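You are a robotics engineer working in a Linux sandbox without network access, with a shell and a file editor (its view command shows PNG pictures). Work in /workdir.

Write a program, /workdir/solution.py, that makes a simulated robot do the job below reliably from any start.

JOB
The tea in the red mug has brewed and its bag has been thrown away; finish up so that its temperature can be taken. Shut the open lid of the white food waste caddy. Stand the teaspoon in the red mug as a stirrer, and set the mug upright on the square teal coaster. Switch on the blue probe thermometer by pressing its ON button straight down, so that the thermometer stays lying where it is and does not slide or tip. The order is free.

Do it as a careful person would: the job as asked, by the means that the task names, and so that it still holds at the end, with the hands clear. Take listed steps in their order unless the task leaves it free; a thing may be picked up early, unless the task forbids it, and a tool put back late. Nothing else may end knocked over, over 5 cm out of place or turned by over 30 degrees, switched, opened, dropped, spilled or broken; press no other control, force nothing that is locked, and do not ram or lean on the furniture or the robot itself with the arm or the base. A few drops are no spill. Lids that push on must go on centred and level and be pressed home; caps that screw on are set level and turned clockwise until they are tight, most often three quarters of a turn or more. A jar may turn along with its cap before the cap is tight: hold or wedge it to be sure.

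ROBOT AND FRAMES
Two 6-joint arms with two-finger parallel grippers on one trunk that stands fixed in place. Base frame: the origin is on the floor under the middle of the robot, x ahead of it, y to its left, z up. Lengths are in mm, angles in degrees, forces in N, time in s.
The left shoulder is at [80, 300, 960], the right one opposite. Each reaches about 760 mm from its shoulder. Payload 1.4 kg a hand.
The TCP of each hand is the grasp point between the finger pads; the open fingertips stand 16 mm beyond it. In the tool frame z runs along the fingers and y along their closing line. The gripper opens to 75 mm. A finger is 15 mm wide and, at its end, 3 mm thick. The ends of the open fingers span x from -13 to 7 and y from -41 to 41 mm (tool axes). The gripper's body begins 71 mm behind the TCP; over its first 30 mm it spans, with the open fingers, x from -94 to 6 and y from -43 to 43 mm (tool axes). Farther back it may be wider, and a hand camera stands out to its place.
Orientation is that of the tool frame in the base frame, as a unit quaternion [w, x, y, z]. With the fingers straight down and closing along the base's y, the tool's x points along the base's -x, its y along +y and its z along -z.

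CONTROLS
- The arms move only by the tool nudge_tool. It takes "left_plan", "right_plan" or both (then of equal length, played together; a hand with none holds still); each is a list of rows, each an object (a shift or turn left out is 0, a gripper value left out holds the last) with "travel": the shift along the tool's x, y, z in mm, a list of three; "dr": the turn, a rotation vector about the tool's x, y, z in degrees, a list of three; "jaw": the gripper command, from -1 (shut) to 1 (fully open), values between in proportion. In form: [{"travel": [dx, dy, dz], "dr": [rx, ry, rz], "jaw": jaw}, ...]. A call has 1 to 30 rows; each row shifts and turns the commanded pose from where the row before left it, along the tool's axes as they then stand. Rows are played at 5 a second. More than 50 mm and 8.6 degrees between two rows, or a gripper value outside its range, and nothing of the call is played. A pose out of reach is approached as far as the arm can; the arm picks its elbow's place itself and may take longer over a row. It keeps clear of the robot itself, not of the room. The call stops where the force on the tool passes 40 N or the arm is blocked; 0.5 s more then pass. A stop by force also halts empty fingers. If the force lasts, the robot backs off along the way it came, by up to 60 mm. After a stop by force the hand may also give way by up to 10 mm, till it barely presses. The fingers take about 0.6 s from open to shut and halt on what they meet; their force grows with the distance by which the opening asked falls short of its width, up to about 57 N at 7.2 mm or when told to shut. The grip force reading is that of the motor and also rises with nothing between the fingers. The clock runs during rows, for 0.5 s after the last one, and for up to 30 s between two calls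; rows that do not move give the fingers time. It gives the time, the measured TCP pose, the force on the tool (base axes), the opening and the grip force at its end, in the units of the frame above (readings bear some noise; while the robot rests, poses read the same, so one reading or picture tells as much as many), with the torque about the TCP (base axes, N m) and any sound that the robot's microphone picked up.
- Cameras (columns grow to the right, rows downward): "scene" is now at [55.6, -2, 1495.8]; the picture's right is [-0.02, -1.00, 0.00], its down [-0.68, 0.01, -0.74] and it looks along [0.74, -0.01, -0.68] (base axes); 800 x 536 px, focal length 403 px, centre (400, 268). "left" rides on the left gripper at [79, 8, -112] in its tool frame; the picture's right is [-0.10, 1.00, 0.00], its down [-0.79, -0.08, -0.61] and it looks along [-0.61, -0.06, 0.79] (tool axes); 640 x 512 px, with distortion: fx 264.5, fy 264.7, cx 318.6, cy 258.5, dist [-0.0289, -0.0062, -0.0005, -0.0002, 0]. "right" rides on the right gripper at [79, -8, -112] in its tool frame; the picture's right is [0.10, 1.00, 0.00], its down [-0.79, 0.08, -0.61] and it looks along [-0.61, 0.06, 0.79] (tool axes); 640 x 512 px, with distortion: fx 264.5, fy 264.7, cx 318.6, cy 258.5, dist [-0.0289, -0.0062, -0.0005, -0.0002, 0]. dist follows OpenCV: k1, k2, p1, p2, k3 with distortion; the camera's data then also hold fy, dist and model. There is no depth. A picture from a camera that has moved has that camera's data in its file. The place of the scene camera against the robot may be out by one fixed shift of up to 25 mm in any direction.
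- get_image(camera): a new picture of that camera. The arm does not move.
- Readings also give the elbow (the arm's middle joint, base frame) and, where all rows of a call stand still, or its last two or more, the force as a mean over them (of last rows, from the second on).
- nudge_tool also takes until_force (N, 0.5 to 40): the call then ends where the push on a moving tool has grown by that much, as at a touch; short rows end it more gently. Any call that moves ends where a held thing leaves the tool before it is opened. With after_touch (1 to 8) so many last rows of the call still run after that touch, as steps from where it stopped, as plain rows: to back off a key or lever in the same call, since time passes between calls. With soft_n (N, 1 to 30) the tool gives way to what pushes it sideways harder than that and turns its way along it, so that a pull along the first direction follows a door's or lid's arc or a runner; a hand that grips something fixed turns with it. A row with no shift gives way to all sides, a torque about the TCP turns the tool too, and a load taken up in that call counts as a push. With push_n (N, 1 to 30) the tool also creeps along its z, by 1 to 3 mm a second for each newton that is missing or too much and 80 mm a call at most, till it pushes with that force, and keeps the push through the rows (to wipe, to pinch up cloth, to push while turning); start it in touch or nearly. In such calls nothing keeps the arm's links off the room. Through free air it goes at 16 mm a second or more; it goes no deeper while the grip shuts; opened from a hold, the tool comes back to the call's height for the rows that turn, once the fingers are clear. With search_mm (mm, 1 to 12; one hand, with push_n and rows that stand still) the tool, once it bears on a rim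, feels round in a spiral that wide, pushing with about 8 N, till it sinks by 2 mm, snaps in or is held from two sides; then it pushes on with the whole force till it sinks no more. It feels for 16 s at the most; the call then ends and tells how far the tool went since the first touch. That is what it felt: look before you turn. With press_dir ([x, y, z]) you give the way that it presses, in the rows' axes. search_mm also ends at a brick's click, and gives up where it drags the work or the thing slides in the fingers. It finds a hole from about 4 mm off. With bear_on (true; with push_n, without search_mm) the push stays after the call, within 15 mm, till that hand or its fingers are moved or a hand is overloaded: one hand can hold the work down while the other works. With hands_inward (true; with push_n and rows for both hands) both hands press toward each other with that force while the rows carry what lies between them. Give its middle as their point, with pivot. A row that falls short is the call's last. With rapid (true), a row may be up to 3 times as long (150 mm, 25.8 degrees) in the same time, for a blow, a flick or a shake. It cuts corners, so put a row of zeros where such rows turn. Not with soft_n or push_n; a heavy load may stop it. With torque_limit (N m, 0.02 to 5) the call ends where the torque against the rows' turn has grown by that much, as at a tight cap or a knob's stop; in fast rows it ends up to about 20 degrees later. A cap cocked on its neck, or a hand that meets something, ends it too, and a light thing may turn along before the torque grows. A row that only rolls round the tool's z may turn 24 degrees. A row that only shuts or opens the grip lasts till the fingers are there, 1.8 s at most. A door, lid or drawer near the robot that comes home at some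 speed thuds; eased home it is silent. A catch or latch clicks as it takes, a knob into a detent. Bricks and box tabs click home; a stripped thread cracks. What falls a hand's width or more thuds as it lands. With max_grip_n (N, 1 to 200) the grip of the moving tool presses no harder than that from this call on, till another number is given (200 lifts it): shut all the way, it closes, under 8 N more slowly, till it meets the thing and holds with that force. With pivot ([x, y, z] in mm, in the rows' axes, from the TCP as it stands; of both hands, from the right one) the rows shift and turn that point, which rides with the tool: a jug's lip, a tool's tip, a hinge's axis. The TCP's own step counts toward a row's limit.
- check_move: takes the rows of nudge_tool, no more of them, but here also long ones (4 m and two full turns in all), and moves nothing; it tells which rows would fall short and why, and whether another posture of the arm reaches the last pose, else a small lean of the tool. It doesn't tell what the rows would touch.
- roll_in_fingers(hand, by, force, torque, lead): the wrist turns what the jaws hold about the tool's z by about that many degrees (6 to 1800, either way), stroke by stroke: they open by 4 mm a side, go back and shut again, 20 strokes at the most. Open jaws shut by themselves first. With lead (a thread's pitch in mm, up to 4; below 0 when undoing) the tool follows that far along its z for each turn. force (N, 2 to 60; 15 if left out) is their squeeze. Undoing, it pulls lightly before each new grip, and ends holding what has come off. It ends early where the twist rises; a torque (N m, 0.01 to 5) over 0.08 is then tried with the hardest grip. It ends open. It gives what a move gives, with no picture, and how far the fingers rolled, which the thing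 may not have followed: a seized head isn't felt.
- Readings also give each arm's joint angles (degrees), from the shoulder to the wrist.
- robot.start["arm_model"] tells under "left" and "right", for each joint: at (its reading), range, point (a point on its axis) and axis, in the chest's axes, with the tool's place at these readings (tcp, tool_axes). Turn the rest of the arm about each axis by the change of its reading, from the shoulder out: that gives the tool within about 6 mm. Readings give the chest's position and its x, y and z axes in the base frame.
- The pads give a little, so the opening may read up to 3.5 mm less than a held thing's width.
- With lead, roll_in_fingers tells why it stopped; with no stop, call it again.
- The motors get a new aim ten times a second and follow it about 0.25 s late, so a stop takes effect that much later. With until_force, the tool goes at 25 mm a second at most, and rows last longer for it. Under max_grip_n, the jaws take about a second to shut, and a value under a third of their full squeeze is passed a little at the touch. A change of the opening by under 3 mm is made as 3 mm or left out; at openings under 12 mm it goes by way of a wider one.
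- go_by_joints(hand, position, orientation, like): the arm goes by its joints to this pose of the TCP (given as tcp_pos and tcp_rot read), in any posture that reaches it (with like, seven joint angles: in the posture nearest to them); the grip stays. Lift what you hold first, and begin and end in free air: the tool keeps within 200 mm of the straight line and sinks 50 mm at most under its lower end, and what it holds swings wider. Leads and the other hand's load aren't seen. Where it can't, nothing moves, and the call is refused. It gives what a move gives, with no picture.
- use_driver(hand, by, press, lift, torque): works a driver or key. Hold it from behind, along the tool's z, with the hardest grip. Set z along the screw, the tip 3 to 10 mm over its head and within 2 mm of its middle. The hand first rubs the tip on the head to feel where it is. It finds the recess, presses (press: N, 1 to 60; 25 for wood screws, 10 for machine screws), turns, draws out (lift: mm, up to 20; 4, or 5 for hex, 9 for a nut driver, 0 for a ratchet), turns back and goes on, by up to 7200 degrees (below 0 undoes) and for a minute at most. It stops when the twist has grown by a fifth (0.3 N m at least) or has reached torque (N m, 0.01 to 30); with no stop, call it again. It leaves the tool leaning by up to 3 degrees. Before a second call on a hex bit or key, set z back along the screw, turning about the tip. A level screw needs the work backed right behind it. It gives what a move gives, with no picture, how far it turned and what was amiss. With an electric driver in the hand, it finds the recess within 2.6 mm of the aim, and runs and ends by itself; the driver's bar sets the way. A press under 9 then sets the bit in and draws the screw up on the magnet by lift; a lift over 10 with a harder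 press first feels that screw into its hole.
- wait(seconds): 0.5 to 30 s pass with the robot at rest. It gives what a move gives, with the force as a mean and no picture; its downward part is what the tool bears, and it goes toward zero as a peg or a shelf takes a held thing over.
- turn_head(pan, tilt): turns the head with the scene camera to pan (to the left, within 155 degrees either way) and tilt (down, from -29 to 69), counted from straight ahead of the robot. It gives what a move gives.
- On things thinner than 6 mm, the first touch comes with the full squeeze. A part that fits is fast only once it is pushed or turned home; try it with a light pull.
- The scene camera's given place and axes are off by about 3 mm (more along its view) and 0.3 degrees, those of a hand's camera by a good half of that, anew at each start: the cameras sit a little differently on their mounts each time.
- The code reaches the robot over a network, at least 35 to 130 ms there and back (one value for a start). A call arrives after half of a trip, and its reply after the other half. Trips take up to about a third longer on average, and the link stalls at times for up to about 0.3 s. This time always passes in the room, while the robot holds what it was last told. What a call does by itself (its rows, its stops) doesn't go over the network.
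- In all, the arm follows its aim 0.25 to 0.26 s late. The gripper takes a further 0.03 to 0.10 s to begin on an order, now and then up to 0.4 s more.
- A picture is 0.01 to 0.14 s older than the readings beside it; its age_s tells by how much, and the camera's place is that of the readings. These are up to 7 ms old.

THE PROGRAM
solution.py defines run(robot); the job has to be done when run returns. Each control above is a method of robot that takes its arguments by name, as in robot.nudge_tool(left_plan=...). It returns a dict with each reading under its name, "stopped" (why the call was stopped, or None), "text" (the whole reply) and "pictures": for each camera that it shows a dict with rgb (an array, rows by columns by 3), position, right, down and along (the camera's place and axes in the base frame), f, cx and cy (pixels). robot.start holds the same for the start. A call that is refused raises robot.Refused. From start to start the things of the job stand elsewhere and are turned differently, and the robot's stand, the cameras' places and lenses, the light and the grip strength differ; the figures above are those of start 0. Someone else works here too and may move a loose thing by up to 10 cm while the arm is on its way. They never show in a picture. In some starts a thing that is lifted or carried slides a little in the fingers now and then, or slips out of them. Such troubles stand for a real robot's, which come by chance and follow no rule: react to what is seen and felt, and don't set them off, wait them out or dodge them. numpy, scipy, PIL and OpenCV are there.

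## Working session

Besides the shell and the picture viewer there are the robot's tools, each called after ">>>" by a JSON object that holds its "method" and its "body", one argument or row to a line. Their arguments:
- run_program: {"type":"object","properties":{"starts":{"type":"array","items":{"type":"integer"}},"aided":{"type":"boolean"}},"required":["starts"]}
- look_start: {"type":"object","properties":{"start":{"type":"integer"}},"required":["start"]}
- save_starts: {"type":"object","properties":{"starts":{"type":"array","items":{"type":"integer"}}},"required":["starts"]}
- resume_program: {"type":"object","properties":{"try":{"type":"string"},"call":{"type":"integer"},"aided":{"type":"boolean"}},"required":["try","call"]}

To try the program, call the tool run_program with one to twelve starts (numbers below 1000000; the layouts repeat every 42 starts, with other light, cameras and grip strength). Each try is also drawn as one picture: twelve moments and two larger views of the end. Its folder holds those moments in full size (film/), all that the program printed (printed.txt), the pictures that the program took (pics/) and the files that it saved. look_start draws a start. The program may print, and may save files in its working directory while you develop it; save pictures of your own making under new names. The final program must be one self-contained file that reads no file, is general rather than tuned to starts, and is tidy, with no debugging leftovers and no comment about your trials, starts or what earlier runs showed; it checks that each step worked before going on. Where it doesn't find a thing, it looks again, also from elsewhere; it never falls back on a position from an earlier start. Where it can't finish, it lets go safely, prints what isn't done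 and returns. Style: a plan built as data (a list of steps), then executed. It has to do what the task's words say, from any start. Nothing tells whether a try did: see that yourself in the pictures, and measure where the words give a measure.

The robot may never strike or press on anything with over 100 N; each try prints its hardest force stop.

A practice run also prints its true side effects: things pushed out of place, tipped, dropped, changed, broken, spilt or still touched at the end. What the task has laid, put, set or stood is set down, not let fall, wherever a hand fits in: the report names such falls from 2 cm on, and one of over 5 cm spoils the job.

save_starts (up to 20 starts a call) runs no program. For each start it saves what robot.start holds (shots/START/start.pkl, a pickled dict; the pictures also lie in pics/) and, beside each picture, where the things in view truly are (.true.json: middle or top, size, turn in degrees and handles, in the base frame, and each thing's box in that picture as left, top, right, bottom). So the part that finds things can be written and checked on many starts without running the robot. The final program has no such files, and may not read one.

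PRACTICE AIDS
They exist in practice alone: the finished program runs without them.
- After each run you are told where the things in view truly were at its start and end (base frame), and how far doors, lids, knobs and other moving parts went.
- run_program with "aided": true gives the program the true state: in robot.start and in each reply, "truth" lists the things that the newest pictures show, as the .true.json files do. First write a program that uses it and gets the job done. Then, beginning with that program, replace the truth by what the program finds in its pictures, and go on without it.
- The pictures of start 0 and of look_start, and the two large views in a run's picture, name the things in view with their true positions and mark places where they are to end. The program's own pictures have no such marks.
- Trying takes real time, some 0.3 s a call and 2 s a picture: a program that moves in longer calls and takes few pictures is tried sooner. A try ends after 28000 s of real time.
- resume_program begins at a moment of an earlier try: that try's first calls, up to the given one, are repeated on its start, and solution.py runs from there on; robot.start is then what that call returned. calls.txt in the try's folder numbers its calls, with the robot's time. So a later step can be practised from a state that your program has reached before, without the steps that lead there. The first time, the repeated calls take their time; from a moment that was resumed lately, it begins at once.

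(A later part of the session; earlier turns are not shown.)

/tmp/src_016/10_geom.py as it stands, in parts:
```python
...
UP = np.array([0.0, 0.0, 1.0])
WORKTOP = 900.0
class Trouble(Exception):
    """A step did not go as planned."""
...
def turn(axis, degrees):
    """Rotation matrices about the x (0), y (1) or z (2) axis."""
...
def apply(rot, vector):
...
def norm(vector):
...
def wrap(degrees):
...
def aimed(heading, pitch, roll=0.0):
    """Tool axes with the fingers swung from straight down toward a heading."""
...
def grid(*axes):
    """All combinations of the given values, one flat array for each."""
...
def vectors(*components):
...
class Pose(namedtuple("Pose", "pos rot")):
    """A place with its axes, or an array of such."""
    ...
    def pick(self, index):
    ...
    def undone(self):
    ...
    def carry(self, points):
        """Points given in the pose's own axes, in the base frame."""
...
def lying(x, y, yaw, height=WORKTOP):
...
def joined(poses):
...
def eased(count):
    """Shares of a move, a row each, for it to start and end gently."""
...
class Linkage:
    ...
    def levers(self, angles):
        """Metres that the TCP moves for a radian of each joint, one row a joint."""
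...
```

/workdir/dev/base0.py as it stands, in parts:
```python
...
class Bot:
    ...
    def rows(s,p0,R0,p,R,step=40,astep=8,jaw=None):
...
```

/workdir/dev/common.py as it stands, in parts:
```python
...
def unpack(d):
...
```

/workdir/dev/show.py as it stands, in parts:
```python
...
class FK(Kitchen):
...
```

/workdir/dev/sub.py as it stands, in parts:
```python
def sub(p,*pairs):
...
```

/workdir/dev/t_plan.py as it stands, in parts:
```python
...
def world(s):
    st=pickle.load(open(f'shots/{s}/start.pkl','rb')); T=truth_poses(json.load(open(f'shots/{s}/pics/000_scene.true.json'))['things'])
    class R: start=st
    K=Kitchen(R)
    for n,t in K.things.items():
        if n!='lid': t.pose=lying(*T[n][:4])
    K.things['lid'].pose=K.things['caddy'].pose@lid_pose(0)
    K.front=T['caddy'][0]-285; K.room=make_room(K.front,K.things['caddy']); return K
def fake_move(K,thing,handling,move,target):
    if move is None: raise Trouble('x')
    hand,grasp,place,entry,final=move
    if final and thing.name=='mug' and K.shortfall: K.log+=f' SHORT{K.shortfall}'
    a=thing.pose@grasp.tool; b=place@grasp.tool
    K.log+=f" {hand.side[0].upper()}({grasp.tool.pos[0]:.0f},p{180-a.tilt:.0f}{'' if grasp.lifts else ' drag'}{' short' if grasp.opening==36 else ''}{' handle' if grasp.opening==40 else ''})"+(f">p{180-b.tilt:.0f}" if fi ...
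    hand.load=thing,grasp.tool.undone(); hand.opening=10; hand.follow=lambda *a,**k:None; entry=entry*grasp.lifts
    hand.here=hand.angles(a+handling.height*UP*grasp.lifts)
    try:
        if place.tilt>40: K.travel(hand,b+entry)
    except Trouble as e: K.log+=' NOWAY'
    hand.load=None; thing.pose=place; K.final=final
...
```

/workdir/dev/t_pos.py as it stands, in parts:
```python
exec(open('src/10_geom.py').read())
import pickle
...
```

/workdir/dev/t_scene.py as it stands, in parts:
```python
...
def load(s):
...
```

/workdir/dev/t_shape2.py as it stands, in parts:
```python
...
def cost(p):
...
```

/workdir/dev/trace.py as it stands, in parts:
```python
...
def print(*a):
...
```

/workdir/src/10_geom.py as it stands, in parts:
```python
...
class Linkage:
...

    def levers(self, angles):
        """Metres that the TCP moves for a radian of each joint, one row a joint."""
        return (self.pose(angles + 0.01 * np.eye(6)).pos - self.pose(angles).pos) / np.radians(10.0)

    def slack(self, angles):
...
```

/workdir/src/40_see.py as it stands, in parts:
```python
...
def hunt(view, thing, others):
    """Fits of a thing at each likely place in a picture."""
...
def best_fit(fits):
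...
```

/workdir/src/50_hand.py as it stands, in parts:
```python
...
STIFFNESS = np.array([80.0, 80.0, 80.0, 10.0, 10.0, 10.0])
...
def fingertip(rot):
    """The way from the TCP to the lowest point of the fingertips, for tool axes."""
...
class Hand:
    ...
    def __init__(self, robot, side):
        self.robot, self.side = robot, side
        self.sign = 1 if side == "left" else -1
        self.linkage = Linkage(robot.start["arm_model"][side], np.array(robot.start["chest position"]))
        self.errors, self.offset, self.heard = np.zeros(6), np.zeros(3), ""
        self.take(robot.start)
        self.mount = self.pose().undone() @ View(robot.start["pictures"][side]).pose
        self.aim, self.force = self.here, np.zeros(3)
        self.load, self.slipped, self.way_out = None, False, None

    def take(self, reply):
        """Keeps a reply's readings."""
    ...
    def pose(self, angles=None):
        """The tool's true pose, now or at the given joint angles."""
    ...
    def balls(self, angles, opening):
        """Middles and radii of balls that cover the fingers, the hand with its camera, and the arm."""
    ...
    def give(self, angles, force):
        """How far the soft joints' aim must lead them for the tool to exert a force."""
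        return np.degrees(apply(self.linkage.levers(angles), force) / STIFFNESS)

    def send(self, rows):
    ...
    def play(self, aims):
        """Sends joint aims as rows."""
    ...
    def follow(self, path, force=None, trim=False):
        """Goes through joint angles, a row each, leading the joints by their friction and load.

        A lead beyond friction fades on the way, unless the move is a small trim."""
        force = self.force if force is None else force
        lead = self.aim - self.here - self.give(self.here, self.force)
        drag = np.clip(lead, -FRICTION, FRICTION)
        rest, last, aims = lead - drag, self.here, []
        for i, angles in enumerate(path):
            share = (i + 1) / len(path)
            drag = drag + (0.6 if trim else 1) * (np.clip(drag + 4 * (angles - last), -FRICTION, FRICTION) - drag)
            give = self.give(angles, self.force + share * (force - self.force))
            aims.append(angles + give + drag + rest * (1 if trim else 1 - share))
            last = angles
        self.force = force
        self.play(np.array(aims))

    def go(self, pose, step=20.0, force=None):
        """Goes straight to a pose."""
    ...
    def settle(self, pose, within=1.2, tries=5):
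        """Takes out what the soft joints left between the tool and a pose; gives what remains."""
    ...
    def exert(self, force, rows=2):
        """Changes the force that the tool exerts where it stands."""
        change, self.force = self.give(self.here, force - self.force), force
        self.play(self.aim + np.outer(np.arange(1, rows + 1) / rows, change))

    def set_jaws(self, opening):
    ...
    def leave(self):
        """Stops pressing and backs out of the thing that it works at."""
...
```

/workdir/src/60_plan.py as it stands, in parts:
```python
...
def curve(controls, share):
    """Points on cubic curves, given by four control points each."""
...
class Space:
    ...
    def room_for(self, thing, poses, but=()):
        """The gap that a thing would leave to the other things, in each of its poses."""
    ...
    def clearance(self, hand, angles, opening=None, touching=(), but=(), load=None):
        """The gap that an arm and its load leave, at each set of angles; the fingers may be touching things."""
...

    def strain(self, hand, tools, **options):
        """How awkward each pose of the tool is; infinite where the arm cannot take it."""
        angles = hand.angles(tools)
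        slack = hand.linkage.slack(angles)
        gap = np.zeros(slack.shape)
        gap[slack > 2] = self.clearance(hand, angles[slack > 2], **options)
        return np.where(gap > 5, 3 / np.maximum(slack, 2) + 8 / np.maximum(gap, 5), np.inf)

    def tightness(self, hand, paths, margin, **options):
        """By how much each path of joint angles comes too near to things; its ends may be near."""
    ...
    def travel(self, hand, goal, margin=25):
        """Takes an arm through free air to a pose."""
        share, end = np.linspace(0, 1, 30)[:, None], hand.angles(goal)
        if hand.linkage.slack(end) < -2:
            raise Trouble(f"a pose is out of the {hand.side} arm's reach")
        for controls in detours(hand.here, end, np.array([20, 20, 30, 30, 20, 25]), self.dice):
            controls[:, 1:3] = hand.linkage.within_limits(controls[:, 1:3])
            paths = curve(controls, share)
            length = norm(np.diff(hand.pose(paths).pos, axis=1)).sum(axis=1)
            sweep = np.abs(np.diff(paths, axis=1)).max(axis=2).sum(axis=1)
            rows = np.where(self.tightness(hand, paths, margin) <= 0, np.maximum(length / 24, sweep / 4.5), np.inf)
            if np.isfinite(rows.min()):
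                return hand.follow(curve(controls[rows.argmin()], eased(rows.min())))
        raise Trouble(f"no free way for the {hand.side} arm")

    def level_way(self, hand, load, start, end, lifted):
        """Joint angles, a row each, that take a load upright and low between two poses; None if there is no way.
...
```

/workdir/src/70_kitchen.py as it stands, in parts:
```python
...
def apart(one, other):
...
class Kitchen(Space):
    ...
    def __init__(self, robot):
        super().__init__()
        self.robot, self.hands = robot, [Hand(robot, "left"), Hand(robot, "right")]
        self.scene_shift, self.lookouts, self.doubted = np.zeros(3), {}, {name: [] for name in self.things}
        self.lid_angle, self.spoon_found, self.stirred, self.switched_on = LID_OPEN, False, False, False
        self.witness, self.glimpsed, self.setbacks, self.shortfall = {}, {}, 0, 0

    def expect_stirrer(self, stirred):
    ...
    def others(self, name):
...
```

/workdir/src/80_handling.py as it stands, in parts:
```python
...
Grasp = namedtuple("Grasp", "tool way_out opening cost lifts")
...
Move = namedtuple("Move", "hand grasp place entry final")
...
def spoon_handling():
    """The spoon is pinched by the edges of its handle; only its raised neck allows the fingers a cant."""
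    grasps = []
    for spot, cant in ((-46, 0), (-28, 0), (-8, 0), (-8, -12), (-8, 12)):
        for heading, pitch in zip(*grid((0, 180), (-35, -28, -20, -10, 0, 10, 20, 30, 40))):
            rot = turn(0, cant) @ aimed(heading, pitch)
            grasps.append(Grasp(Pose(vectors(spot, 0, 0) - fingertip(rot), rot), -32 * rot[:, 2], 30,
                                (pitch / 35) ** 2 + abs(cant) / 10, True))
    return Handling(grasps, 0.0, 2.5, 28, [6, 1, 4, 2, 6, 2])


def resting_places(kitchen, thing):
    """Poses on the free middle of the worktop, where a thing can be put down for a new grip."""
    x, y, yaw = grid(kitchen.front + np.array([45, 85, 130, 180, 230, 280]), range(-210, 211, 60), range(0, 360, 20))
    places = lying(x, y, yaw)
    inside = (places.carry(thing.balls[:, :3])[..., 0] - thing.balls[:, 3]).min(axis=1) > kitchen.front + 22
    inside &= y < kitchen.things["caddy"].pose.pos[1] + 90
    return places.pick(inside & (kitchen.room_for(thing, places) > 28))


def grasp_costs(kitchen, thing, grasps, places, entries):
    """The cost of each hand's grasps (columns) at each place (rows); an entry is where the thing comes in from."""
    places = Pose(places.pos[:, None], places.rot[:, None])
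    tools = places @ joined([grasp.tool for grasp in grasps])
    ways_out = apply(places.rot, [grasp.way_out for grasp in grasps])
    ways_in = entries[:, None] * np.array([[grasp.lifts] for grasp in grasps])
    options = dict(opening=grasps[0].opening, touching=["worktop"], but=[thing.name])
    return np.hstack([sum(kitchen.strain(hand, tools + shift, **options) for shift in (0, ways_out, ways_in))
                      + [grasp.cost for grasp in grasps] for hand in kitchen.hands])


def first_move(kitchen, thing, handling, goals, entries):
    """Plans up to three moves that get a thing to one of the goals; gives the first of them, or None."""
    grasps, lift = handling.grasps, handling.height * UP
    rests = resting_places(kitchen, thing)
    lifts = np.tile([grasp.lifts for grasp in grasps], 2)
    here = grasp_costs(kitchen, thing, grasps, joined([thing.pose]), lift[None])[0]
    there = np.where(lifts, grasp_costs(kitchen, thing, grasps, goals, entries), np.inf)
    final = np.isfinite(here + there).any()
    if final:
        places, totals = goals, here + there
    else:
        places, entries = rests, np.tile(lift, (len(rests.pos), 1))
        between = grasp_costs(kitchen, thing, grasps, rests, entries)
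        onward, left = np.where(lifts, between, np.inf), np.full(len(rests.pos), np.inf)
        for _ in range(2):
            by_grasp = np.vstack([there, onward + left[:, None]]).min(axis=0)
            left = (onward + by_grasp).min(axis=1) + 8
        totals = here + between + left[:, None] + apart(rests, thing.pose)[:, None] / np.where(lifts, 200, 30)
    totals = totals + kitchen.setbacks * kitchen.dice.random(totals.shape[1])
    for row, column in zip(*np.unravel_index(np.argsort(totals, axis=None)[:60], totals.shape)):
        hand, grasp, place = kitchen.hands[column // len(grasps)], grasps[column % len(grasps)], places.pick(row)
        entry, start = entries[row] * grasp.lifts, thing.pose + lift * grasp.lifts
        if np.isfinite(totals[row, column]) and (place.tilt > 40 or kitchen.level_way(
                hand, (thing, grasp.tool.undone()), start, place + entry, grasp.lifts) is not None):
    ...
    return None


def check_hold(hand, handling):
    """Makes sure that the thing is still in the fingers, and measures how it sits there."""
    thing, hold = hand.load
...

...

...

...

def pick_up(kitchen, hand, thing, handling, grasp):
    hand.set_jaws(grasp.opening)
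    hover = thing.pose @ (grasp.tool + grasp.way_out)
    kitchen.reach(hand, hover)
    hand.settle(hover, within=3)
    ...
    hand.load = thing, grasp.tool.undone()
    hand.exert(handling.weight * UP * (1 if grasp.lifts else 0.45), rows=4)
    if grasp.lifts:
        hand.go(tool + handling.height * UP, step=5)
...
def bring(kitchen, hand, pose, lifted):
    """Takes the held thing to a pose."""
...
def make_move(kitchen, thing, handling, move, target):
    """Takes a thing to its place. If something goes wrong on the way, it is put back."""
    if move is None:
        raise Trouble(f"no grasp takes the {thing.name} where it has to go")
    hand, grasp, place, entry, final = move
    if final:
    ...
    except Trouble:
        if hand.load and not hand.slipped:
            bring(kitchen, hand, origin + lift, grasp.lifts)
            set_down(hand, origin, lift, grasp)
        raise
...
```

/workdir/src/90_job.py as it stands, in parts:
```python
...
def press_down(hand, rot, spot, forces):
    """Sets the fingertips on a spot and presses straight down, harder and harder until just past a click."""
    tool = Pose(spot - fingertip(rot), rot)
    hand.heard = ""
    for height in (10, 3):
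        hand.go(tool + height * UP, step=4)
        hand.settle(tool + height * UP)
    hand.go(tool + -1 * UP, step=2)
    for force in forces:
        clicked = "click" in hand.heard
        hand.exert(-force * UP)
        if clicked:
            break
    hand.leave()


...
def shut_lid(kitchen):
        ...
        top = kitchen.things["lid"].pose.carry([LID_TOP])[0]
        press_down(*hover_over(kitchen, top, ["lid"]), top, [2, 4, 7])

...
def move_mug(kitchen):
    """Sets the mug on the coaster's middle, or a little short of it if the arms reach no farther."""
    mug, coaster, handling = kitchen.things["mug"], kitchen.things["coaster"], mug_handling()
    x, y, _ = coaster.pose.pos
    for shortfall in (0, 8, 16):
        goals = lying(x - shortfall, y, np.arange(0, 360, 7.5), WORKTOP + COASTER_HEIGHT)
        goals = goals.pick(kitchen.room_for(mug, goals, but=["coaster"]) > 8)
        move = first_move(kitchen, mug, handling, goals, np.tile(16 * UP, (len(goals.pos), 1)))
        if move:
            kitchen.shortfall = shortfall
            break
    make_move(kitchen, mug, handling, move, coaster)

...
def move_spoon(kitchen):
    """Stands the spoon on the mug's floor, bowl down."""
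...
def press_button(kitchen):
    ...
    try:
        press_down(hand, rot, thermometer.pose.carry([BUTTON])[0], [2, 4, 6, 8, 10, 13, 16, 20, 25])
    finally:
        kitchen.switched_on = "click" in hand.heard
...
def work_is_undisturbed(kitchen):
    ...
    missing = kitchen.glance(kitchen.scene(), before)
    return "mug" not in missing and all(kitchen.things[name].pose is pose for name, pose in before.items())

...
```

```bash
cd /workdir && cp -r src old/src_019 && cat > /tmp/p.py <<'E'
exec(open('/workdir/dev/sub.py').read())
sub('src/10_geom.py','''    def levers(self, angles):
        """Metres that the TCP moves for a radian of each joint, one row a joint."""
        return (self.pose(angles + 0.01 * np.eye(6)).pos - self.pose(angles).pos) / np.radians(10.0)
''','''    def levers(self, angles, point):
        """Metres that a point of the tool moves for a radian of each joint, one row a joint."""
        places = self.pose(angles + 0.01 * np.eye(7, 6, -1)).carry([point])[:, 0]
        return (places[1:] - places[0]) / np.radians(10.0)
''')
sub('src/50_hand.py','''        self.aim, self.force = self.here, np.zeros(3)
        self.load, self.slipped, self.way_out = None, False, None
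''','''        self.aim, self.drag, self.force, self.adrift = self.here, np.zeros(6), np.zeros(3), False
        self.load, self.slipped, self.way_out, self.other = None, False, None, None
''','''        """How far the soft joints' aim must lead them for the tool to exert a force."""
        return np.degrees(apply(self.linkage.levers(angles), force) / STIFFNESS)
''','''        """How far the soft joints' aim must lead them for the tool to exert a force, or to bear its load."""
        point = self.load[1].pos if self.load and force[2] > 0 else np.zeros(3)
        return np.degrees(apply(self.linkage.levers(angles, point), force) / STIFFNESS)

    def halt(self, reply):
        """A stop resets the aims of both arms to about where they stand."""
        self.take(reply)
        self.aim, self.force, self.adrift = self.here, np.zeros(3), True

    def reckon(self):
        """Regains the aim after a stop: at the end of a free move it leads the joints by their friction."""
        if self.adrift and not self.load:
            self.aim, self.adrift = self.here + self.drag, False
''','''                self.aim, self.force = self.here, np.zeros(3)
                self.slipped''','''                self.halt(reply)
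                self.other.halt(reply)
                self.slipped''','''        self.force = force
        self.play(np.array(aims))
''','''        self.force, self.drag = force, drag
        self.play(np.array(aims))
''','''        change, self.force = self.give(self.here, force - self.force), force
''','''        change, self.force = self.give(self.here, force) - self.give(self.here, self.force), force
''')
sub('src/60_plan.py','''            rows = np.where(self.tightness(hand, paths, margin) <= 0, np.maximum(length / 24, sweep / 4.5), np.inf)
            if np.isfinite(rows.min()):
                return hand.follow(curve(controls[rows.argmin()], eased(rows.min())))
''','''            cost = np.where(self.tightness(hand, paths, margin) <= 0, length / 24 + sweep / 4.5, np.inf)
            best = cost.argmin()
            if np.isfinite(cost[best]):
                hand.follow(curve(controls[best], eased(max(length[best] / 24, sweep[best] / 4.5))))
                return hand.reckon()
''','''    def strain(self, hand, tools, **options):
        """How awkward each pose of the tool is; infinite where the arm cannot take it."""
        angles = hand.angles(tools)
        slack = hand.linkage.slack(angles)
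        gap = np.zeros(slack.shape)
        gap[slack > 2] = self.clearance(hand, angles[slack > 2], **options)
''','''    def strain(self, hand, tools, spare=0, **options):
        """How awkward each pose of the tool is; infinite where the arm cannot take it with millimetres to spare."""
        angles = hand.angles(tools)
        slack = hand.linkage.slack(angles) - spare / 2
        gap = np.zeros(slack.shape)
        gap[slack > 2] = self.clearance(hand, angles[slack > 2], **options) - spare / 2
''')
sub('src/70_kitchen.py','''        self.scene_shift, self.lookouts,''','''        self.hands[0].other, self.hands[1].other = self.hands[::-1]
        self.scene_shift, self.lookouts,''','''        self.witness, self.glimpsed, self.setbacks, self.shortfall = {}, {}, 0, 0
''','''        self.witness, self.glimpsed, self.fumbled, self.setbacks, self.shortfall = {}, {}, [], 0, 0
''')
sub('src/80_handling.py','''    for spot, cant in ((-46, 0), (-28, 0), (-8, 0), (-8, -12), (-8, 12)):
        for heading, pitch in zip(*grid((0, 180), (-35, -28, -20, -10, 0, 10, 20, 30, 40))):
            rot = turn(0, cant) @ aimed(heading, pitch)
            grasps.append(Grasp(Pose(vectors(spot, 0, 0) - fingertip(rot), rot), -32 * rot[:, 2], 30,
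                                (pitch / 35) ** 2 + abs(cant) / 10, True))
''','''    for spot, cant in [(-46, 0), (-30, 0), (-8, 0)] + [(6, cant) for cant in (-32, -22, -12, 12, 22, 32)]:
        for heading, pitch in zip(*grid((0, 180), (-35, -28, -20, -10, 0, 10, 20, 30, 40))):
            rot = turn(0, cant) @ aimed(heading, pitch)
            grasps.append(Grasp(Pose(vectors(spot, 0, 0) - fingertip(rot), rot), -32 * rot[:, 2], 30 - abs(cant) / 4,
                                (pitch / 35) ** 2 + (cant / 11) ** 2, True))
''','''    x, y, yaw = grid(kitchen.front + np.array([45, 85, 130, 180, 230, 280]), range(-210, 211, 60), range(0, 360, 20))
    places = lying(x, y, yaw)
''','''    x, y, yaw = grid(kitchen.front + np.array([42, 64, 92, 130, 180, 230, 280]), range(-200, 201, 50), range(0, 360, 20))
    places = lying(x, y, yaw)
''','''    return places.pick(inside & (kitchen.room_for(thing, places) > 28))
''','''    elsewhere = (apart(places, thing.pose) > 20) | (np.abs(wrap(yaw - thing.pose.yaw)) > 15)
    return places.pick(inside & elsewhere & (kitchen.room_for(thing, places) > 28))
''','''def grasp_costs(kitchen, thing, grasps, places, entries):''','''def grasp_costs(kitchen, thing, grasps, places, entries, spare=0):''',
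'''    options = dict(opening=grasps[0].opening, touching''','''    options = dict(spare=spare, opening=grasps[0].opening, touching''',
'''def first_move(kitchen, thing, handling, goals, entries):''','''def first_move(kitchen, thing, handling, goals, entries, drawbacks=0.0):''',
'''    there = np.where(lifts, grasp_costs(kitchen, thing, grasps, goals, entries), np.inf)
''','''    here = here + [5 * kitchen.fumbled.count((hand, *grasp.tool.pos)) for hand in kitchen.hands for grasp in grasps]
    there = np.where(lifts, grasp_costs(kitchen, thing, grasps, goals, entries) + np.c_[drawbacks], np.inf)
''','''        between = grasp_costs(kitchen, thing, grasps, rests, entries)
''','''        between = grasp_costs(kitchen, thing, grasps, rests, entries, spare=8)
''','''        hand.set_jaws(grasp.opening)
        raise Trouble(f"the fingers did not get hold''','''        hand.set_jaws(grasp.opening)
        kitchen.fumbled.append((hand, *grasp.tool.pos))
        raise Trouble(f"the fingers did not get hold''','''        if hand.load and not hand.slipped:
            bring(''','''        if hand.load and not hand.slipped:
            bear(hand, handling, grasp)
            bring(''','''    hand.exert(handling.weight * UP * (1 if grasp.lifts else 0.45), rows=4)
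''','''    bear(hand, handling, grasp)
''','''def pick_up(''','''def bear(hand, handling, grasp):
    """Takes over the held thing's weight, or part of it for sliding."""
    hand.exert(handling.weight * UP * (1 if grasp.lifts else 0.45), rows=4)


def pick_up(''')
sub('src/90_job.py','''    """Sets the fingertips on a spot and presses straight down, harder and harder until just past a click."""
    tool = Pose(spot - fingertip(rot), rot)
    hand.heard = ""
    for height in (10, 3):
        hand.go(tool + height * UP, step=4)
        hand.settle(tool + height * UP)
    hand.go(tool + -1 * UP, step=2)
    for force in forces:
        clicked = "click" in hand.heard
        hand.exert(-force * UP)
        if clicked:
            break
    hand.leave()
''','''    """Presses once, straight down on a spot, harder and harder until just past a click."""
    tool = Pose(spot - fingertip(rot), rot)
    hand.heard = ""
    for height in (14, 7):
        hand.go(tool + height * UP, step=4)
        if hand.settle(tool + height * UP) > 4:
            raise Trouble("the fingertips do not come to rest over their spot")
    hand.go(tool, step=1.5, force=-forces[0] * UP)
    for force in forces[1:]:
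        clicked, miss = "click" in hand.heard, hand.pose().pos - tool.pos
        if norm(miss[:2]) > 7 or miss[2] < -12:
            raise Trouble("the fingertips have come off their spot")
        hand.exert(-force * UP)
        if clicked:
            break
    hand.leave()
''','''top, [2, 4, 7])''','''top, [2, 4, 6])''',
'''    x, y, _ = coaster.pose.pos
    for shortfall in (0, 8, 16):
        goals = lying(x - shortfall, y, np.arange(0, 360, 7.5), WORKTOP + COASTER_HEIGHT)
        goals = goals.pick(kitchen.room_for(mug, goals, but=["coaster"]) > 8)
        move = first_move(kitchen, mug, handling, goals, np.tile(16 * UP, (len(goals.pos), 1)))
        if move:
            kitchen.shortfall = shortfall
            break
    make_move(''','''    x, y, yaw = grid(coaster.pose.pos[0] - [0, 7, 14], coaster.pose.pos[1], np.arange(0, 360, 7.5))
    goals = lying(x, y, yaw, WORKTOP + COASTER_HEIGHT)
    goals = goals.pick(kitchen.room_for(mug, goals, but=["coaster"]) > 8)
    entries = np.tile(18 * UP, (len(goals.pos), 1))
    move = first_move(kitchen, mug, handling, goals, entries, (apart(goals, coaster.pose) / 6) ** 2)
    if move and move.final:
        kitchen.shortfall = apart(move.place, coaster.pose)
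    make_move(''','''        press_down(hand, rot, thermometer.pose.carry([BUTTON])[0], [2, 4, 6, 8, 10, 13, 16, 20, 25])
''','''        press_down(hand, rot, thermometer.pose.carry([BUTTON + [1, 0, 0]])[0], [3, 6, 9, 12, 16, 20, 25])
''','''    return "mug" not in missing and all(''','''    return not {"mug", "caddy"} & set(missing) and all(''')
sub('dev/t_plan.py','''        if n!='lid': t.pose=lying(*T[n][:4])''','''        if n!='lid': t.pose=lying(*T[n][:4])+np.array([float(sys.argv[2]) if len(sys.argv)>2 else 0,0,0])''',
'''f' SHORT{K.shortfall}\'''','''f' SHORT{K.shortfall:.0f}\'''',
'''{' handle' if grasp.opening==40 else ''})"''','''{' handle' if grasp.opening==40 else ''}{' cant%.0f'%((30-grasp.opening)*4) if grasp.opening<30 else ''} e{hand.angles(a)[2]:.0f}/{hand.angles(b)[2]:.0f})"''')
E
python3 /tmp/p.py; nproc; free -g | head -2; (python3 dev/t_plan.py 'range(0,16)' 5 > /tmp/o1.txt 2>&1 & python3 dev/t_plan.py 'range(16,32)' 5 > /tmp/o2.txt 2>&1; wait); cat /tmp/o1.txt /tmp/o2.txt
```

```text
2
               total        used        free      shared  buff/cache   available
Mem:               3           0           3           0           0           3
 0 | R(58,p52 handle e26/101)>p52 | R(-46,p20 e46/102)>p70 2s
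 1 | R(-21,p50 e39/50)>p50 | L(-4,p20 e54/45)>467,50,100 R(-46,p20 e41/78)>p70 3s
 2 | SHORT7 R(2,p58 e78/30)>p58 | L(-7,p30 e52/49)>489,50,100 R(-49,p28 e36/71)>p78 2s
 3 | R(-19,p58 e33/63)>p58 | L(-47,p30 e85/45)>439,-50,-100 R(-42,p20 e45/86)>p86 4s
 4 | L(14,p66 drag short e23/57)>605,-50,120 R(-34,p50 e48/55)>p50 | R(-42,p20 e35/88)>p86 6s
 5 | R(-2,p58 e38/65)>p58 | L(-47,p10 e79/79)>417,150,-80 L(-49,p28 e97/42)>p86 4s
 6 | R(-24,p66 drag e36/57)>655,-50,0 R(11,p58 e42/91)>p58 | L(-7,p10 e50/77)>417,200,80 L(-48,p0 e71/52)>p90 7s
 7 | L(60,p66 handle e49/103)>555,50,140 R(-34,p58 e51/34)>p58 | R(6,p23 cant12 e50/92)>467,-200,80 R(-48,p0 e71/67)>p82 5s
 8 | R(-23,p58 e99/45)>p58 | R(-46,p20 e52/75)>p78 1s
 9 | R(-27,p50 e40/55)>p50 | R(-4,p20 e37/68)>467,-150,-140 R(-42,p20 e54/91)>p86 4s
10 | R(-28,p50 e67/40)>p50 | R(2,p41 cant12 e37/88)>467,-200,-60 R(-48,p0 e67/82)>p82 4s
11 | SHORT7 R(-15,p58 e88/30)>p58 | R(-48,p0 e74/76)>p90 1s
12 | R(11,p58 e39/48)>p58 | R(-50,p20 e59/64)>439,-100,100 R(-48,p0 e65/75)>p82 4s
13 | R(-32,p50 e62/75)>p50 | R(-4,p40 e40/95)>467,-150,-140 R(-42,p20 e54/97)>p86 4s
14 | R(-33,p58 e31/54)>p58 | R(-51,p35 e33/78)>p71 1s
15 | L(7,p58 e41/51)>555,-50,120 R(-32,p50 e56/70)>p50 | R(-46,p20 e52/92)>p70 4s
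16 | L(-33,p58 e44/49)>605,0,-140 R(7,p58 e52/72)>p58 | R(-47,p30 e49/55)>439,0,100 R(-44,p10 e56/95)>p80 7s
17 | R(-29,p58 e41/35)>p58 | L(-45,p10 e76/42)>439,100,100 R(-49,p28 e52/73)>p78 3s
18 | R(-11,p58 e46/62)>p58 | L(-50,p40 e92/55)>439,-50,-100 R(-42,p20 e45/80)>p86 4s
19 | L(1,p73 drag short e29/53)>655,-50,-80 R(-30,p58 e42/41)>p58 | L(-4,p40 e37/55)>489,0,100 R(-46,p20 e38/74)>p78 5s
20 | R(-33,p58 e54/41)>p58 | R(-44,p10 e48/73)>p80 1s
21 | R(4,p50 e39/61)>p50 | L(-47,p10 e47/75)>417,200,80 L(-4,p20 e78/45)>467,50,100 R(-46,p20 e41/84)>p70 6s
22 | L(-29,p66 drag e33/71)>605,200,140 L(60,p72 handle e100/26)>p72 | FAIL 4s
23 | R(19,p58 e50/59)>p58 | R(4,p12 cant12 e42/64)>467,-50,100 R(-44,p10 e51/84)>p80 3s
24 | R(-12,p50 e55/61)>p50 | R(-51,p35 e108/79)>p63 2s
25 | R(-34,p58 e39/46)>p58 | L(-46,p20 e71/54)>439,-50,-100 R(-42,p20 e45/73)>p86 4s
26 | R(2,p58 e74/31)>p58 | R(-49,p28 e80/72)>p78 1s
27 | R(-25,p58 e29/69)>p58 | L(-47,p10 e57/82)>417,200,-80 L(-48,p0 e86/57)>p90 4s
28 | R(60,p66 handle e54/88)>p66 | L(7,p32 cant12 e81/77)>467,50,100 R(-46,p20 e41/76)>p70 4s
29 | R(-33,p66 drag e37/57)>655,-100,-20 R(-29,p58 e51/44)>p58 | L(5,p32 cant12 e64/53)>517,100,60 R(-50,p40 e54/45)>555,-150,80 R(-46,p20 e45/75)>p78 6s
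30 | R(-7,p58 e67/43)>p58 | L(7,p16 cant12 e55/55)>467,50,100 R(-46,p20 e41/75)>p78 3s
31 | L(-7,p58 e40/78)>439,0,-80 R(7,p58 e67/43)>p58 | L(-50,p40 e85/44)>439,-100,-100 R(-45,p10 e42/72)>p84 5s
```

```bash
cd /workdir && cat > /tmp/f.py <<'E'
import sys; a=sys.argv; sys.argv=sys.argv[:1]
exec(open('/workdir/dev/t_plan.py').read())
sys.argv=['','',5]
K=world(22); K.log=''
for i in range(2): move_mug(K)
print(K.log,K.things['mug'].pose.pos,K.things['spoon'].pose.pos)
_gc=grasp_costs
def grasp_costs(k,t,g,p,e,spare=0):
    c=_gc(k,t,g,p,e,spare); n=len(g); f=np.isfinite(c)
    print(c.shape,'left',f[:,:n].any(0).sum(),'right',f[:,n:].any(0).sum())
    if len(c)<200:
        for j in np.flatnonzero(f.any(0)): x=g[j%n]; print('  ',j//n,x.tool.pos.round(),'p%.0f'%(180-x.tool.tilt),x.opening,'%.1f'%c[:,j].min())
    return c
try: move_spoon(K)
except Trouble as e: print(e)
E
python3 /tmp/f.py; grep -n "spoon" runs/019_start61/trace.txt | head -8; python3 tabl.py | sed 's/\[[^]]*\]//g' | cut -c1-110 | head -32
```

```text
 L(-29,p66 drag e33/71)>605,200,140 L(60,p72 handle e100/26)>p72 [748. -64. 906.] [605. 119. 900.]
(1, 324) left 9 right 0
   0 [-4. -0. 15.] p40 30.0 2.6
   0 [ 7. -3. 15.] p32 27.0 3.1
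   0 [10. -3. 15.] p41 27.0 3.4
   0 [10. -6. 15.] p29 24.5 6.6
   0 [ 7. -6. 14.] p37 24.5 5.5
   0 [10. -6. 14.] p45 24.5 6.2
   0 [10. -8. 13.] p37 22.0 10.3
   0 [ 7. -8. 13.] p43 22.0 10.0
   0 [10. -8. 13.] p49 22.0 10.8
(133, 324) left 0 right 5
   1 [-51.   0.  15.] p35 30.0 3.2
   1 [-49.   0.  16.] p28 30.0 3.0
   1 [-46.   0.  16.] p20 30.0 2.1
   1 [-44.  -0.  16.] p10 30.0 2.0
   1 [-48.   0.  16.] p0 30.0 2.0
(449, 324) left 150 right 144
x
9: 108   #18 inspect spoon l sup 0.99 dz 4 moved 7 err [5, 1, 0] yaw 1 tilt 0/0
34: 318   #44 inspect spoon l sup 0.99 dz 6 moved 1 err [4, 1, 0] yaw 1 tilt 0/0
35: 318 NOPLAN spoon
36:While trying to stand the teaspoon in the mug: no grasp takes the spoon where it has to go
37: 332   #46 inspect spoon l sup 0.99 dz -0 moved 0 err [4, 1, 0] yaw 1 tilt 0/0
38: 332 NOPLAN spoon
39:While trying to stand the teaspoon in the mug: no grasp takes the spoon where it has to go
40: 345   #48 inspect spoon l sup 0.99 dz -0 moved 0 err [5, 1, 0] yaw 1 tilt 0/0
  0 foo 660,200,-90 |mug 643,-1,-178 |tea 402,82,111 |coa 537,-219,155 |pro 427,-207,81 | lid 75.0  z900.0
  1 foo 660,300,-90 |mug 607,-5,71 |tea 466,67,143 |coa 643,-228,-83 |pro 432,-161,-126 | lid 75.0  z900.0
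  2 foo 710,150,-90 |mug 534,-42,46 |tea 526,79,162 |coa 723,-271,-129 |pro 483,-273,-104 | lid 75.0  z900.0
  3 foo 660,250,-90 |mug 661,-84,162 |tea 488,111,-42 |coa 650,-289,14 |pro 476,-250,-66 | lid 75.0  z900.0
  4 foo 660,200,-90 |mug 684,20,161 |tea 433,-21,-150 |coa 636,-284,78 |pro 481,-314,-68 | lid 75.0  z900.0
  5 foo 660,200,-90 |mug 634,-41,-167 |tea 432,138,-22 |coa 605,-207,-110 |pro 451,-225,86 | lid 75.0  z900.0
  6 foo 660,200,-90 |mug 706,-37,-15 |tea 423,69,121 |coa 540,-173,172 |pro 450,-198,-94 | lid 75.0  z900.0
  7 foo 710,250,-90 |mug 710,94,-176 |tea 453,20,120 |coa 699,-172,59 |pro 541,-139,-88 | lid 75.0  z900.0
  8 foo 660,100,-90 |mug 539,-226,-34 |tea 451,28,99 |coa 687,-209,7 |pro 402,-378,-97 | lid 75.0  z900.0
  9 foo 660,150,-90 |mug 649,-180,-106 |tea 514,-95,-172 |coa 628,-397,149 |pro 428,-323,-116 | lid 75.0  z900
 10 foo 660,200,-90 |mug 571,-114,3 |tea 553,51,16 |coa 667,-311,49 |pro 436,-297,-55 | lid 75.0  z900.0
 11 foo none|mug 584,-193,-1 |tea 426,-104,89 |coa 723,-272,-97 |pro 486,-436,-123 | lid 75.0  z900.0
 12 foo 660,150,-90 |mug 690,-90,47 |tea 488,-56,63 |coa 687,-337,-23 |pro 464,-350,-82 | lid 75.0  z900.0
 13 foo 660,150,-90 |mug 558,-50,105 |tea 457,74,-90 |coa 578,-246,-26 |pro 431,-341,-104 | lid 75.0  z900.0
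 14 foo 660,200,-90 |mug 657,-22,113 |tea 429,122,110 |coa 670,-298,73 |pro 497,-205,119 | lid 75.0  z900.0
 15 foo 660,200,-90 |mug 608,47,-173 |tea 473,30,92 |coa 576,-181,135 |pro 419,-195,-102 | lid 75.0  z900.0
 16 foo 660,250,-90 |mug 629,30,-94 |tea 511,32,62 |coa 626,-307,119 |pro 459,-205,-113 | lid 75.0  z900.0
 17 foo 660,300,-90 |mug 523,117,117 |tea 391,89,-90 |coa 696,-163,-83 |pro 477,-119,-178 | lid 75.0  z900.0
 18 foo 660,200,-90 |mug 616,-34,-180 |tea 484,45,-47 |coa 638,-213,90 |pro 498,-250,-69 | lid 75.0  z900.0
 19 foo 710,250,-90 |mug 758,44,-58 |tea 605,71,160 |coa 701,-297,96 |pro 507,-223,-90 | lid 75.0  z900.0
 20 foo 660,250,-90 |mug 559,33,-28 |tea 403,17,117 |coa 674,-124,-42 |pro 451,-179,166 | lid 75.0  z900.0
 21 foo 660,200,-90 |mug 644,-60,8 |tea 493,74,-17 |coa 617,-244,-155 |pro 476,-228,-75 | lid 75.0  z900.0
 22 foo 710,350,-90 |mug 728,167,93 |tea 600,119,-168 |coa 743,-64,-55 |pro 491,-40,48 | lid 75.0  z900.0
 23 foo 660,250,-90 |mug 595,15,93 |tea 452,-11,150 |coa 663,-300,-157 |pro 476,-173,45 | lid 75.0  z900.0
 24 foo 660,200,-90 |mug 523,-18,-152 |tea 403,-83,77 |coa 617,-234,-150 |pro 427,-311,-104 | lid 75.0  z900.0
 25 foo 660,200,-90 |mug 657,-38,-44 |tea 419,27,-99 |coa 691,-319,29 |pro 500,-197,158 | lid 75.0  z900.0
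 26 foo 660,150,-90 |mug 559,-85,66 |tea 431,3,89 |coa 716,-281,-63 |pro 510,-334,-107 | lid 75.0  z900.0
 27 foo 660,250,-90 |mug 610,47,-89 |tea 498,143,-1 |coa 594,-135,86 |pro 442,-164,-96 | lid 75.0  z900.0
 28 foo 660,200,-90 |mug 640,18,-125 |tea 490,139,110 |coa 639,-176,-55 |pro 472,-319,-72 | lid 75.0  z900.0
 29 foo 710,200,-90 |mug 724,-114,-46 |tea 549,175,29 |coa 695,-267,-124 |pro 472,-185,-92 | lid 75.0  z900.0
 30 foo 660,300,-90 |mug 592,-53,45 |tea 436,8,29 |coa 695,-242,9 |pro 472,-177,-13 | lid 75.0  z900.0
 31 foo 660,200,-90 |mug 662,27,-12 |tea 509,60,-52 |coa 696,-293,-112 |pro 495,-196,72 | lid 75.0  z900.0
```

```bash
cd /workdir && cat > /tmp/f.py <<'E'
import sys; a=sys.argv; sys.argv=sys.argv[:1]
exec(open('/workdir/dev/t_plan.py').read())
sys.argv=['','',5]
K=world(22); K.log=''
for i in range(2): move_mug(K)
S=K.things['spoon']; H=spoon_handling(); n=len(H.grasps); cant=np.array([(30-g.opening)*4 for g in H.grasps])
x,y,yaw=grid(np.arange(465,600,15),range(-100,161,20),range(0,360,20)); P=lying(x,y,yaw)
room=K.room_for(S,P); inside=(P.carry(S.balls[:,:3])[...,0]-S.balls[:,3]).min(axis=1)>K.front+22
for spare in (0,4,8):
    c=grasp_costs(K,S,H.grasps,P,np.tile(28*UP,(len(x),1)),spare)
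    for r in (28,16):
      for mc in (12,22,32):
        f=np.isfinite(c); ok=f[:,:n][:,cant<=mc].any(1)&f[:,n:][:,cant<=mc].any(1)&inside&(room>r)
        print(spare,r,mc,ok.sum(),[(int(x[i]),int(y[i]),int(yaw[i])) for i in np.flatnonzero(ok)][:6])
E
python3 /tmp/f.py
```

```text
0 28 12 59 [(480, 60, 80), (480, 60, 260), (480, 80, 80), (480, 80, 100), (480, 80, 260), (480, 80, 280)]
0 28 22 85 [(480, 60, 80), (480, 60, 260), (480, 80, 80), (480, 80, 100), (480, 80, 260), (480, 80, 280)]
0 28 32 174 [(480, 60, 80), (480, 60, 260), (480, 80, 80), (480, 80, 100), (480, 80, 260), (480, 80, 280)]
0 16 12 84 [(480, 60, 80), (480, 60, 100), (480, 60, 260), (480, 60, 280), (480, 80, 80), (480, 80, 100)]
0 16 22 125 [(480, 60, 80), (480, 60, 100), (480, 60, 260), (480, 60, 280), (480, 80, 80), (480, 80, 100)]
0 16 32 245 [(480, 60, 80), (480, 60, 100), (480, 60, 260), (480, 60, 280), (480, 80, 80), (480, 80, 100)]
4 28 12 38 [(480, 60, 80), (480, 60, 260), (480, 80, 80), (480, 80, 280), (480, 100, 80), (480, 120, 80)]
4 28 22 53 [(480, 60, 80), (480, 60, 260), (480, 80, 80), (480, 80, 280), (480, 100, 80), (480, 120, 80)]
4 28 32 114 [(480, 60, 80), (480, 60, 260), (480, 80, 80), (480, 80, 280), (480, 100, 80), (480, 120, 80)]
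4 16 12 57 [(480, 60, 80), (480, 60, 100), (480, 60, 260), (480, 60, 280), (480, 80, 80), (480, 80, 280)]
4 16 22 83 [(480, 60, 80), (480, 60, 100), (480, 60, 260), (480, 60, 280), (480, 80, 80), (480, 80, 280)]
4 16 32 173 [(480, 60, 80), (480, 60, 100), (480, 60, 260), (480, 60, 280), (480, 80, 80), (480, 80, 280)]
8 28 12 20 [(480, 60, 80), (480, 80, 80), (480, 80, 280), (495, 60, 60), (495, 80, 80), (495, 80, 240)]
8 28 22 31 [(480, 60, 80), (480, 80, 80), (480, 80, 280), (495, 60, 60), (495, 80, 80), (495, 80, 240)]
8 28 32 68 [(480, 60, 80), (480, 80, 80), (480, 80, 280), (495, 60, 60), (495, 80, 80), (495, 80, 240)]
8 16 12 29 [(480, 60, 80), (480, 60, 100), (480, 60, 280), (480, 80, 80), (480, 80, 280), (495, 40, 60)]
8 16 22 46 [(480, 60, 80), (480, 60, 100), (480, 60, 280), (480, 80, 80), (480, 80, 280), (495, 40, 60)]
8 16 32 103 [(480, 60, 80), (480, 60, 100), (480, 60, 280), (480, 80, 80), (480, 80, 280), (495, 40, 60)]
```

```bash
cd /workdir && python3 - <<'E'
s=open('src/80_handling.py').read()
a=s.index('def resting_places'); b=s.index('def grasp_costs')
s=s[:a]+'''def resting_places(kitchen, thing, count=1400):
    """A sample of poses on the free middle of the worktop, where a thing can be put down for a new grip."""
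    depth, across, yaw = kitchen.dice.random((3, count))
    places = lying(kitchen.front + 35 + 250 * depth ** 1.6, 420 * across - 210, 360 * yaw)
    inside = (places.carry(thing.balls[:, :3])[..., 0] - thing.balls[:, 3]).min(axis=1) > kitchen.front + 22
    inside &= places.pos[:, 1] < kitchen.things["caddy"].pose.pos[1] + 90
    return places.pick(inside & (kitchen.room_for(thing, places) > 28))


'''+s[b:]
a=s.index('def first_move'); b=s.index('def check_hold')
s=s[:a]+'''def choices(kitchen, thing, handling, goals, entries, drawbacks):
    """Places to take a thing to: the goals, then ever more resting places that lead on to one in two moves at most.

    With them come their entries, the cost of the whole way for each grasp, and whether they are the goals."""
    grasps, lift = handling.grasps, handling.height * UP
    lifts = np.tile([grasp.lifts for grasp in grasps], 2)
    here = grasp_costs(kitchen, thing, grasps, joined([thing.pose]), lift[None])[0]
    here += [5 * kitchen.fumbled.count((hand, *grasp.tool.pos)) for hand in kitchen.hands for grasp in grasps]
    here += kitchen.setbacks * kitchen.dice.random(len(here))
    there = np.where(lifts, grasp_costs(kitchen, thing, grasps, goals, entries) + np.c_[drawbacks], np.inf)
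    yield goals, entries, here + there, True
    rests, between = goals.pick([]), there[:0]
    for spare in (8, 8, 8, 4, 0):
        more = resting_places(kitchen, thing)
        rests = joined([rests, more])
        between = np.vstack([between, grasp_costs(kitchen, thing, grasps, more, 0 * more.pos + lift, spare)])
        onward, left = np.where(lifts, between, np.inf), np.full(len(between), np.inf)
        for _ in range(2):
            by_grasp = np.vstack([there, onward + left[:, None]]).min(axis=0)
            left = (onward + by_grasp).min(axis=1) + 8
        distance = apart(rests, thing.pose)[:, None] / np.where(lifts, 200, 30)
        yield rests, 0 * rests.pos + lift, here + between + left[:, None] + distance, False


def first_move(kitchen, thing, handling, goals, entries, drawbacks=0.0):
    """The first of up to three moves that get a thing to one of the goals."""
    count, lift = len(handling.grasps), handling.height * UP
    for places, entries, totals, final in choices(kitchen, thing, handling, goals, entries, drawbacks):
        for row, column in zip(*np.unravel_index(np.argsort(totals, axis=None)[:40], totals.shape)):
            hand, grasp, place = kitchen.hands[column // count], handling.grasps[column % count], places.pick(row)
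            entry, start = entries[row] * grasp.lifts, thing.pose + lift * grasp.lifts
            if np.isfinite(totals[row, column]) and (place.tilt > 40 or kitchen.level_way(
                    hand, (thing, grasp.tool.undone()), start, place + entry, grasp.lifts) is not None):
                return Move(hand, grasp, place, entry, final)
    raise Trouble(f"no grasp takes the {thing.name} where it has to go")


'''+s[b:]
s=s.replace('''    if move is None:
        raise Trouble(f"no grasp takes the {thing.name} where it has to go")
    hand, grasp, place, entry, final = move''','''    hand, grasp, place, entry, final = move''')
open('src/80_handling.py','w').write(s)
s=open('src/90_job.py').read()
s=s.replace("if move and move.final:","if move.final:")
open('src/90_job.py','w').write(s)
E
(python3 dev/t_plan.py '[1,2,4,6,7,12,15,16,19]' 5 > /tmp/o1.txt 2>&1 & python3 dev/t_plan.py '[21,22,22,23,27,29,31]' 5 > /tmp/o2.txt 2>&1; wait); cat /tmp/o1.txt /tmp/o2.txt
cat > dev/t_lies.py <<'E'
exec(open('/workdir/dev/show.py').read().split("if __name__")[0])
for d in sorted(glob.glob('/workdir/runs/01[6-9]*/log.pkl')):
    L=pickle.load(open(d,'rb')); out=[]
    for pick in ([e for e in L if e['cam']=='scene' and e['front']][3],[e for e in L if e['why']=='stirrer_is_seen'][-1:]):
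        for e in (pick if isinstance(pick,list) else [pick]):
            K=FK(e); v=unpack(e['view']); fits=[f for f in hunt(v,K.things['spoon'],K.others('spoon')) if f.pose.pos[0]>K.front+4 and f.pose.pos[1]<K.things['caddy'].pose.pos[1]+150]
            f=best_fit(fits); T=e['T'].get('spoon'); out.append('%.2f %s'%(f.support,'TRUE' if T and f.pose and T[4]<20 and np.hypot(*(f.pose.pos[:2]-T[:2]))<25 else 'false'))
    print(d.split('/')[-2],out,flush=True)
E
python3 dev/t_lies.py
```

```text
 1 | R(-21,p50 e39/50)>p50 | L(-4,p20 e54/74)>428,129,105 R(-49,p28 e41/79)>p70 4s
 2 | SHORT7 R(2,p58 e78/30)>p58 | L(-4,p40 e71/39)>464,-64,87 R(-44,p10 e66/67)>p80 2s
 4 | R(-10,p73 drag short e37/69)>643,-29,169 R(-19,p58 e43/65)>p58 | R(-42,p20 e35/88)>p86 6s
 6 | R(-24,p66 drag e36/61)>655,-71,-5 R(11,p58 e47/91)>p58 | L(-29,p10 e40/73)>416,133,-92 L(-48,p0 e79/52)>p90 7s
 7 | L(60,p66 handle e49/63)>629,-23,121 R(-33,p58 e49/34)>p58 | R(8,p16 cant12 e49/82)>472,-169,92 R(-48,p0 e62/67)>p82 4s
12 | R(11,p58 e39/48)>p58 | R(-50,p20 e59/66)>442,-86,93 R(-48,p0 e66/75)>p82 5s
15 | L(7,p58 e41/46)>579,-23,121 R(-34,p50 e50/70)>p50 | R(-46,p20 e52/92)>p70 4s
16 | L(-33,p58 e44/48)>624,10,-113 R(-11,p58 e41/72)>p58 | R(-47,p30 e49/72)>420,-43,96 R(-48,p0 e67/94)>p82 7s
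19 | L(1,p73 drag short e29/61)>642,-33,-81 R(-30,p58 e45/41)>p58 | L(-4,p40 e37/51)>481,-10,93 R(-44,p10 e46/73)>p80 5s
21 | R(4,p50 e39/61)>p50 | L(-47,p10 e47/82)>414,200,-85 L(-29,p10 e81/54)>434,126,108 R(-51,p35 e37/80)>p63 7s
22 | L(-24,p66 drag e26/41)>604,197,176 L(60,p72 handle e111/26)>p72 | L(-4,p40 e40/65)>524,150,111 L(10,p23 cant12 e64/59)>492,72,76 R(-47,p30 e38/60)>515,-190,77 R(-44,p10 e60/52)>p88 10s
22 | L(-24,p66 drag e26/41)>604,197,176 L(60,p72 handle e111/26)>p72 | L(-4,p40 e40/65)>524,150,111 L(10,p23 cant12 e64/59)>492,72,76 R(-47,p30 e38/60)>515,-190,77 R(-44,p10 e60/52)>p88 9s
23 | R(19,p58 e50/59)>p58 | R(4,p12 cant12 e42/66)>467,-61,101 R(-44,p10 e52/84)>p80 4s
27 | R(-25,p58 e29/69)>p58 | L(-47,p10 e57/80)>414,178,-87 L(-48,p0 e84/57)>p90 4s
29 | R(-33,p66 drag e37/61)>648,-122,-20 R(-29,p58 e56/44)>p58 | L(5,p32 cant12 e64/40)>546,70,49 R(-50,p40 e56/64)>541,-167,70 R(-46,p20 e64/75)>p78 8s
31 | L(-7,p58 e40/81)>459,-9,-69 R(15,p58 e66/43)>p58 | L(-50,p40 e85/36)>448,-80,-104 R(-42,p20 e49/71)>p86 6sTraceback (most recent call last):
  File "/workdir/dev/t_lies.py", line 6, in <module>
    K=FK(e); v=unpack(e['view']); fits=[f for f in hunt(v,K.things['spoon'],K.others('spoon')) if f.pose.pos[0]>K.front+4 and f.pose.pos[1]<K.things['caddy'].pose.pos[1]+150]
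                                                                                                                                            ^^^^^^^^^^^^^^^^^^^^^^^^^^
AttributeError: 'NoneType' object has no attribute 'pos'
```

```bash
cd /workdir && sed -i "s/if e\['cam'\]=='scene' and e\['front'\]\]\[3\]/if e['cam']=='scene' and e['poses']['caddy'] and e['t']>40][0]/" dev/t_lies.py && python3 dev/t_lies.py 2>&1 | tr -d "[]'" | paste - - 
```

```text
016_start11 0.96 TRUE, 0.00 false	016_start20 0.89 TRUE, 0.00 false
016_start22 0.48 TRUE, 0.00 false	016_start29 0.72 TRUE, 0.00 false
016_start4 0.96 TRUE, 0.25 false	016_start6 0.89 TRUE, 0.00 false
016_start7 0.75 TRUE, 0.00 false	016_start9 0.93 TRUE, 0.00 false
Traceback (most recent call last):	  File "/workdir/dev/t_lies.py", line 4, in <module>
IndexError: list index out of range	
```

```bash
cd /workdir && sed -i "s/e\['t'\]>40\]\[0\]/e['t']>40][:1]/; s/01\[6-9\]/01[7-9]/" dev/t_lies.py && python3 dev/t_lies.py 2>&1 | tr -d "[]'" | paste - - 
```

```text
017_start0 	017_start18 
018_start0 0.78 TRUE, 0.00 false	018_start20 0.84 TRUE, 0.00 false
018_start22 0.58 TRUE, 0.00 false	018_start28 0.79 TRUE, 0.00 false
018_start4 0.95 TRUE, 0.00 false	018_start7 0.78 TRUE, 0.00 false
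019_start28 0.88 TRUE, 0.00 false	019_start43 0.95 TRUE, 0.00 false
019_start44 0.91 TRUE, 0.00 false	019_start47 0.86 TRUE, 0.17 false
019_start50 0.79 TRUE, 0.00 false	019_start52 0.93 TRUE, 0.00 false
019_start61 0.96 TRUE, 0.93 TRUE	019_start64 0.43 TRUE, 0.68 TRUE
```

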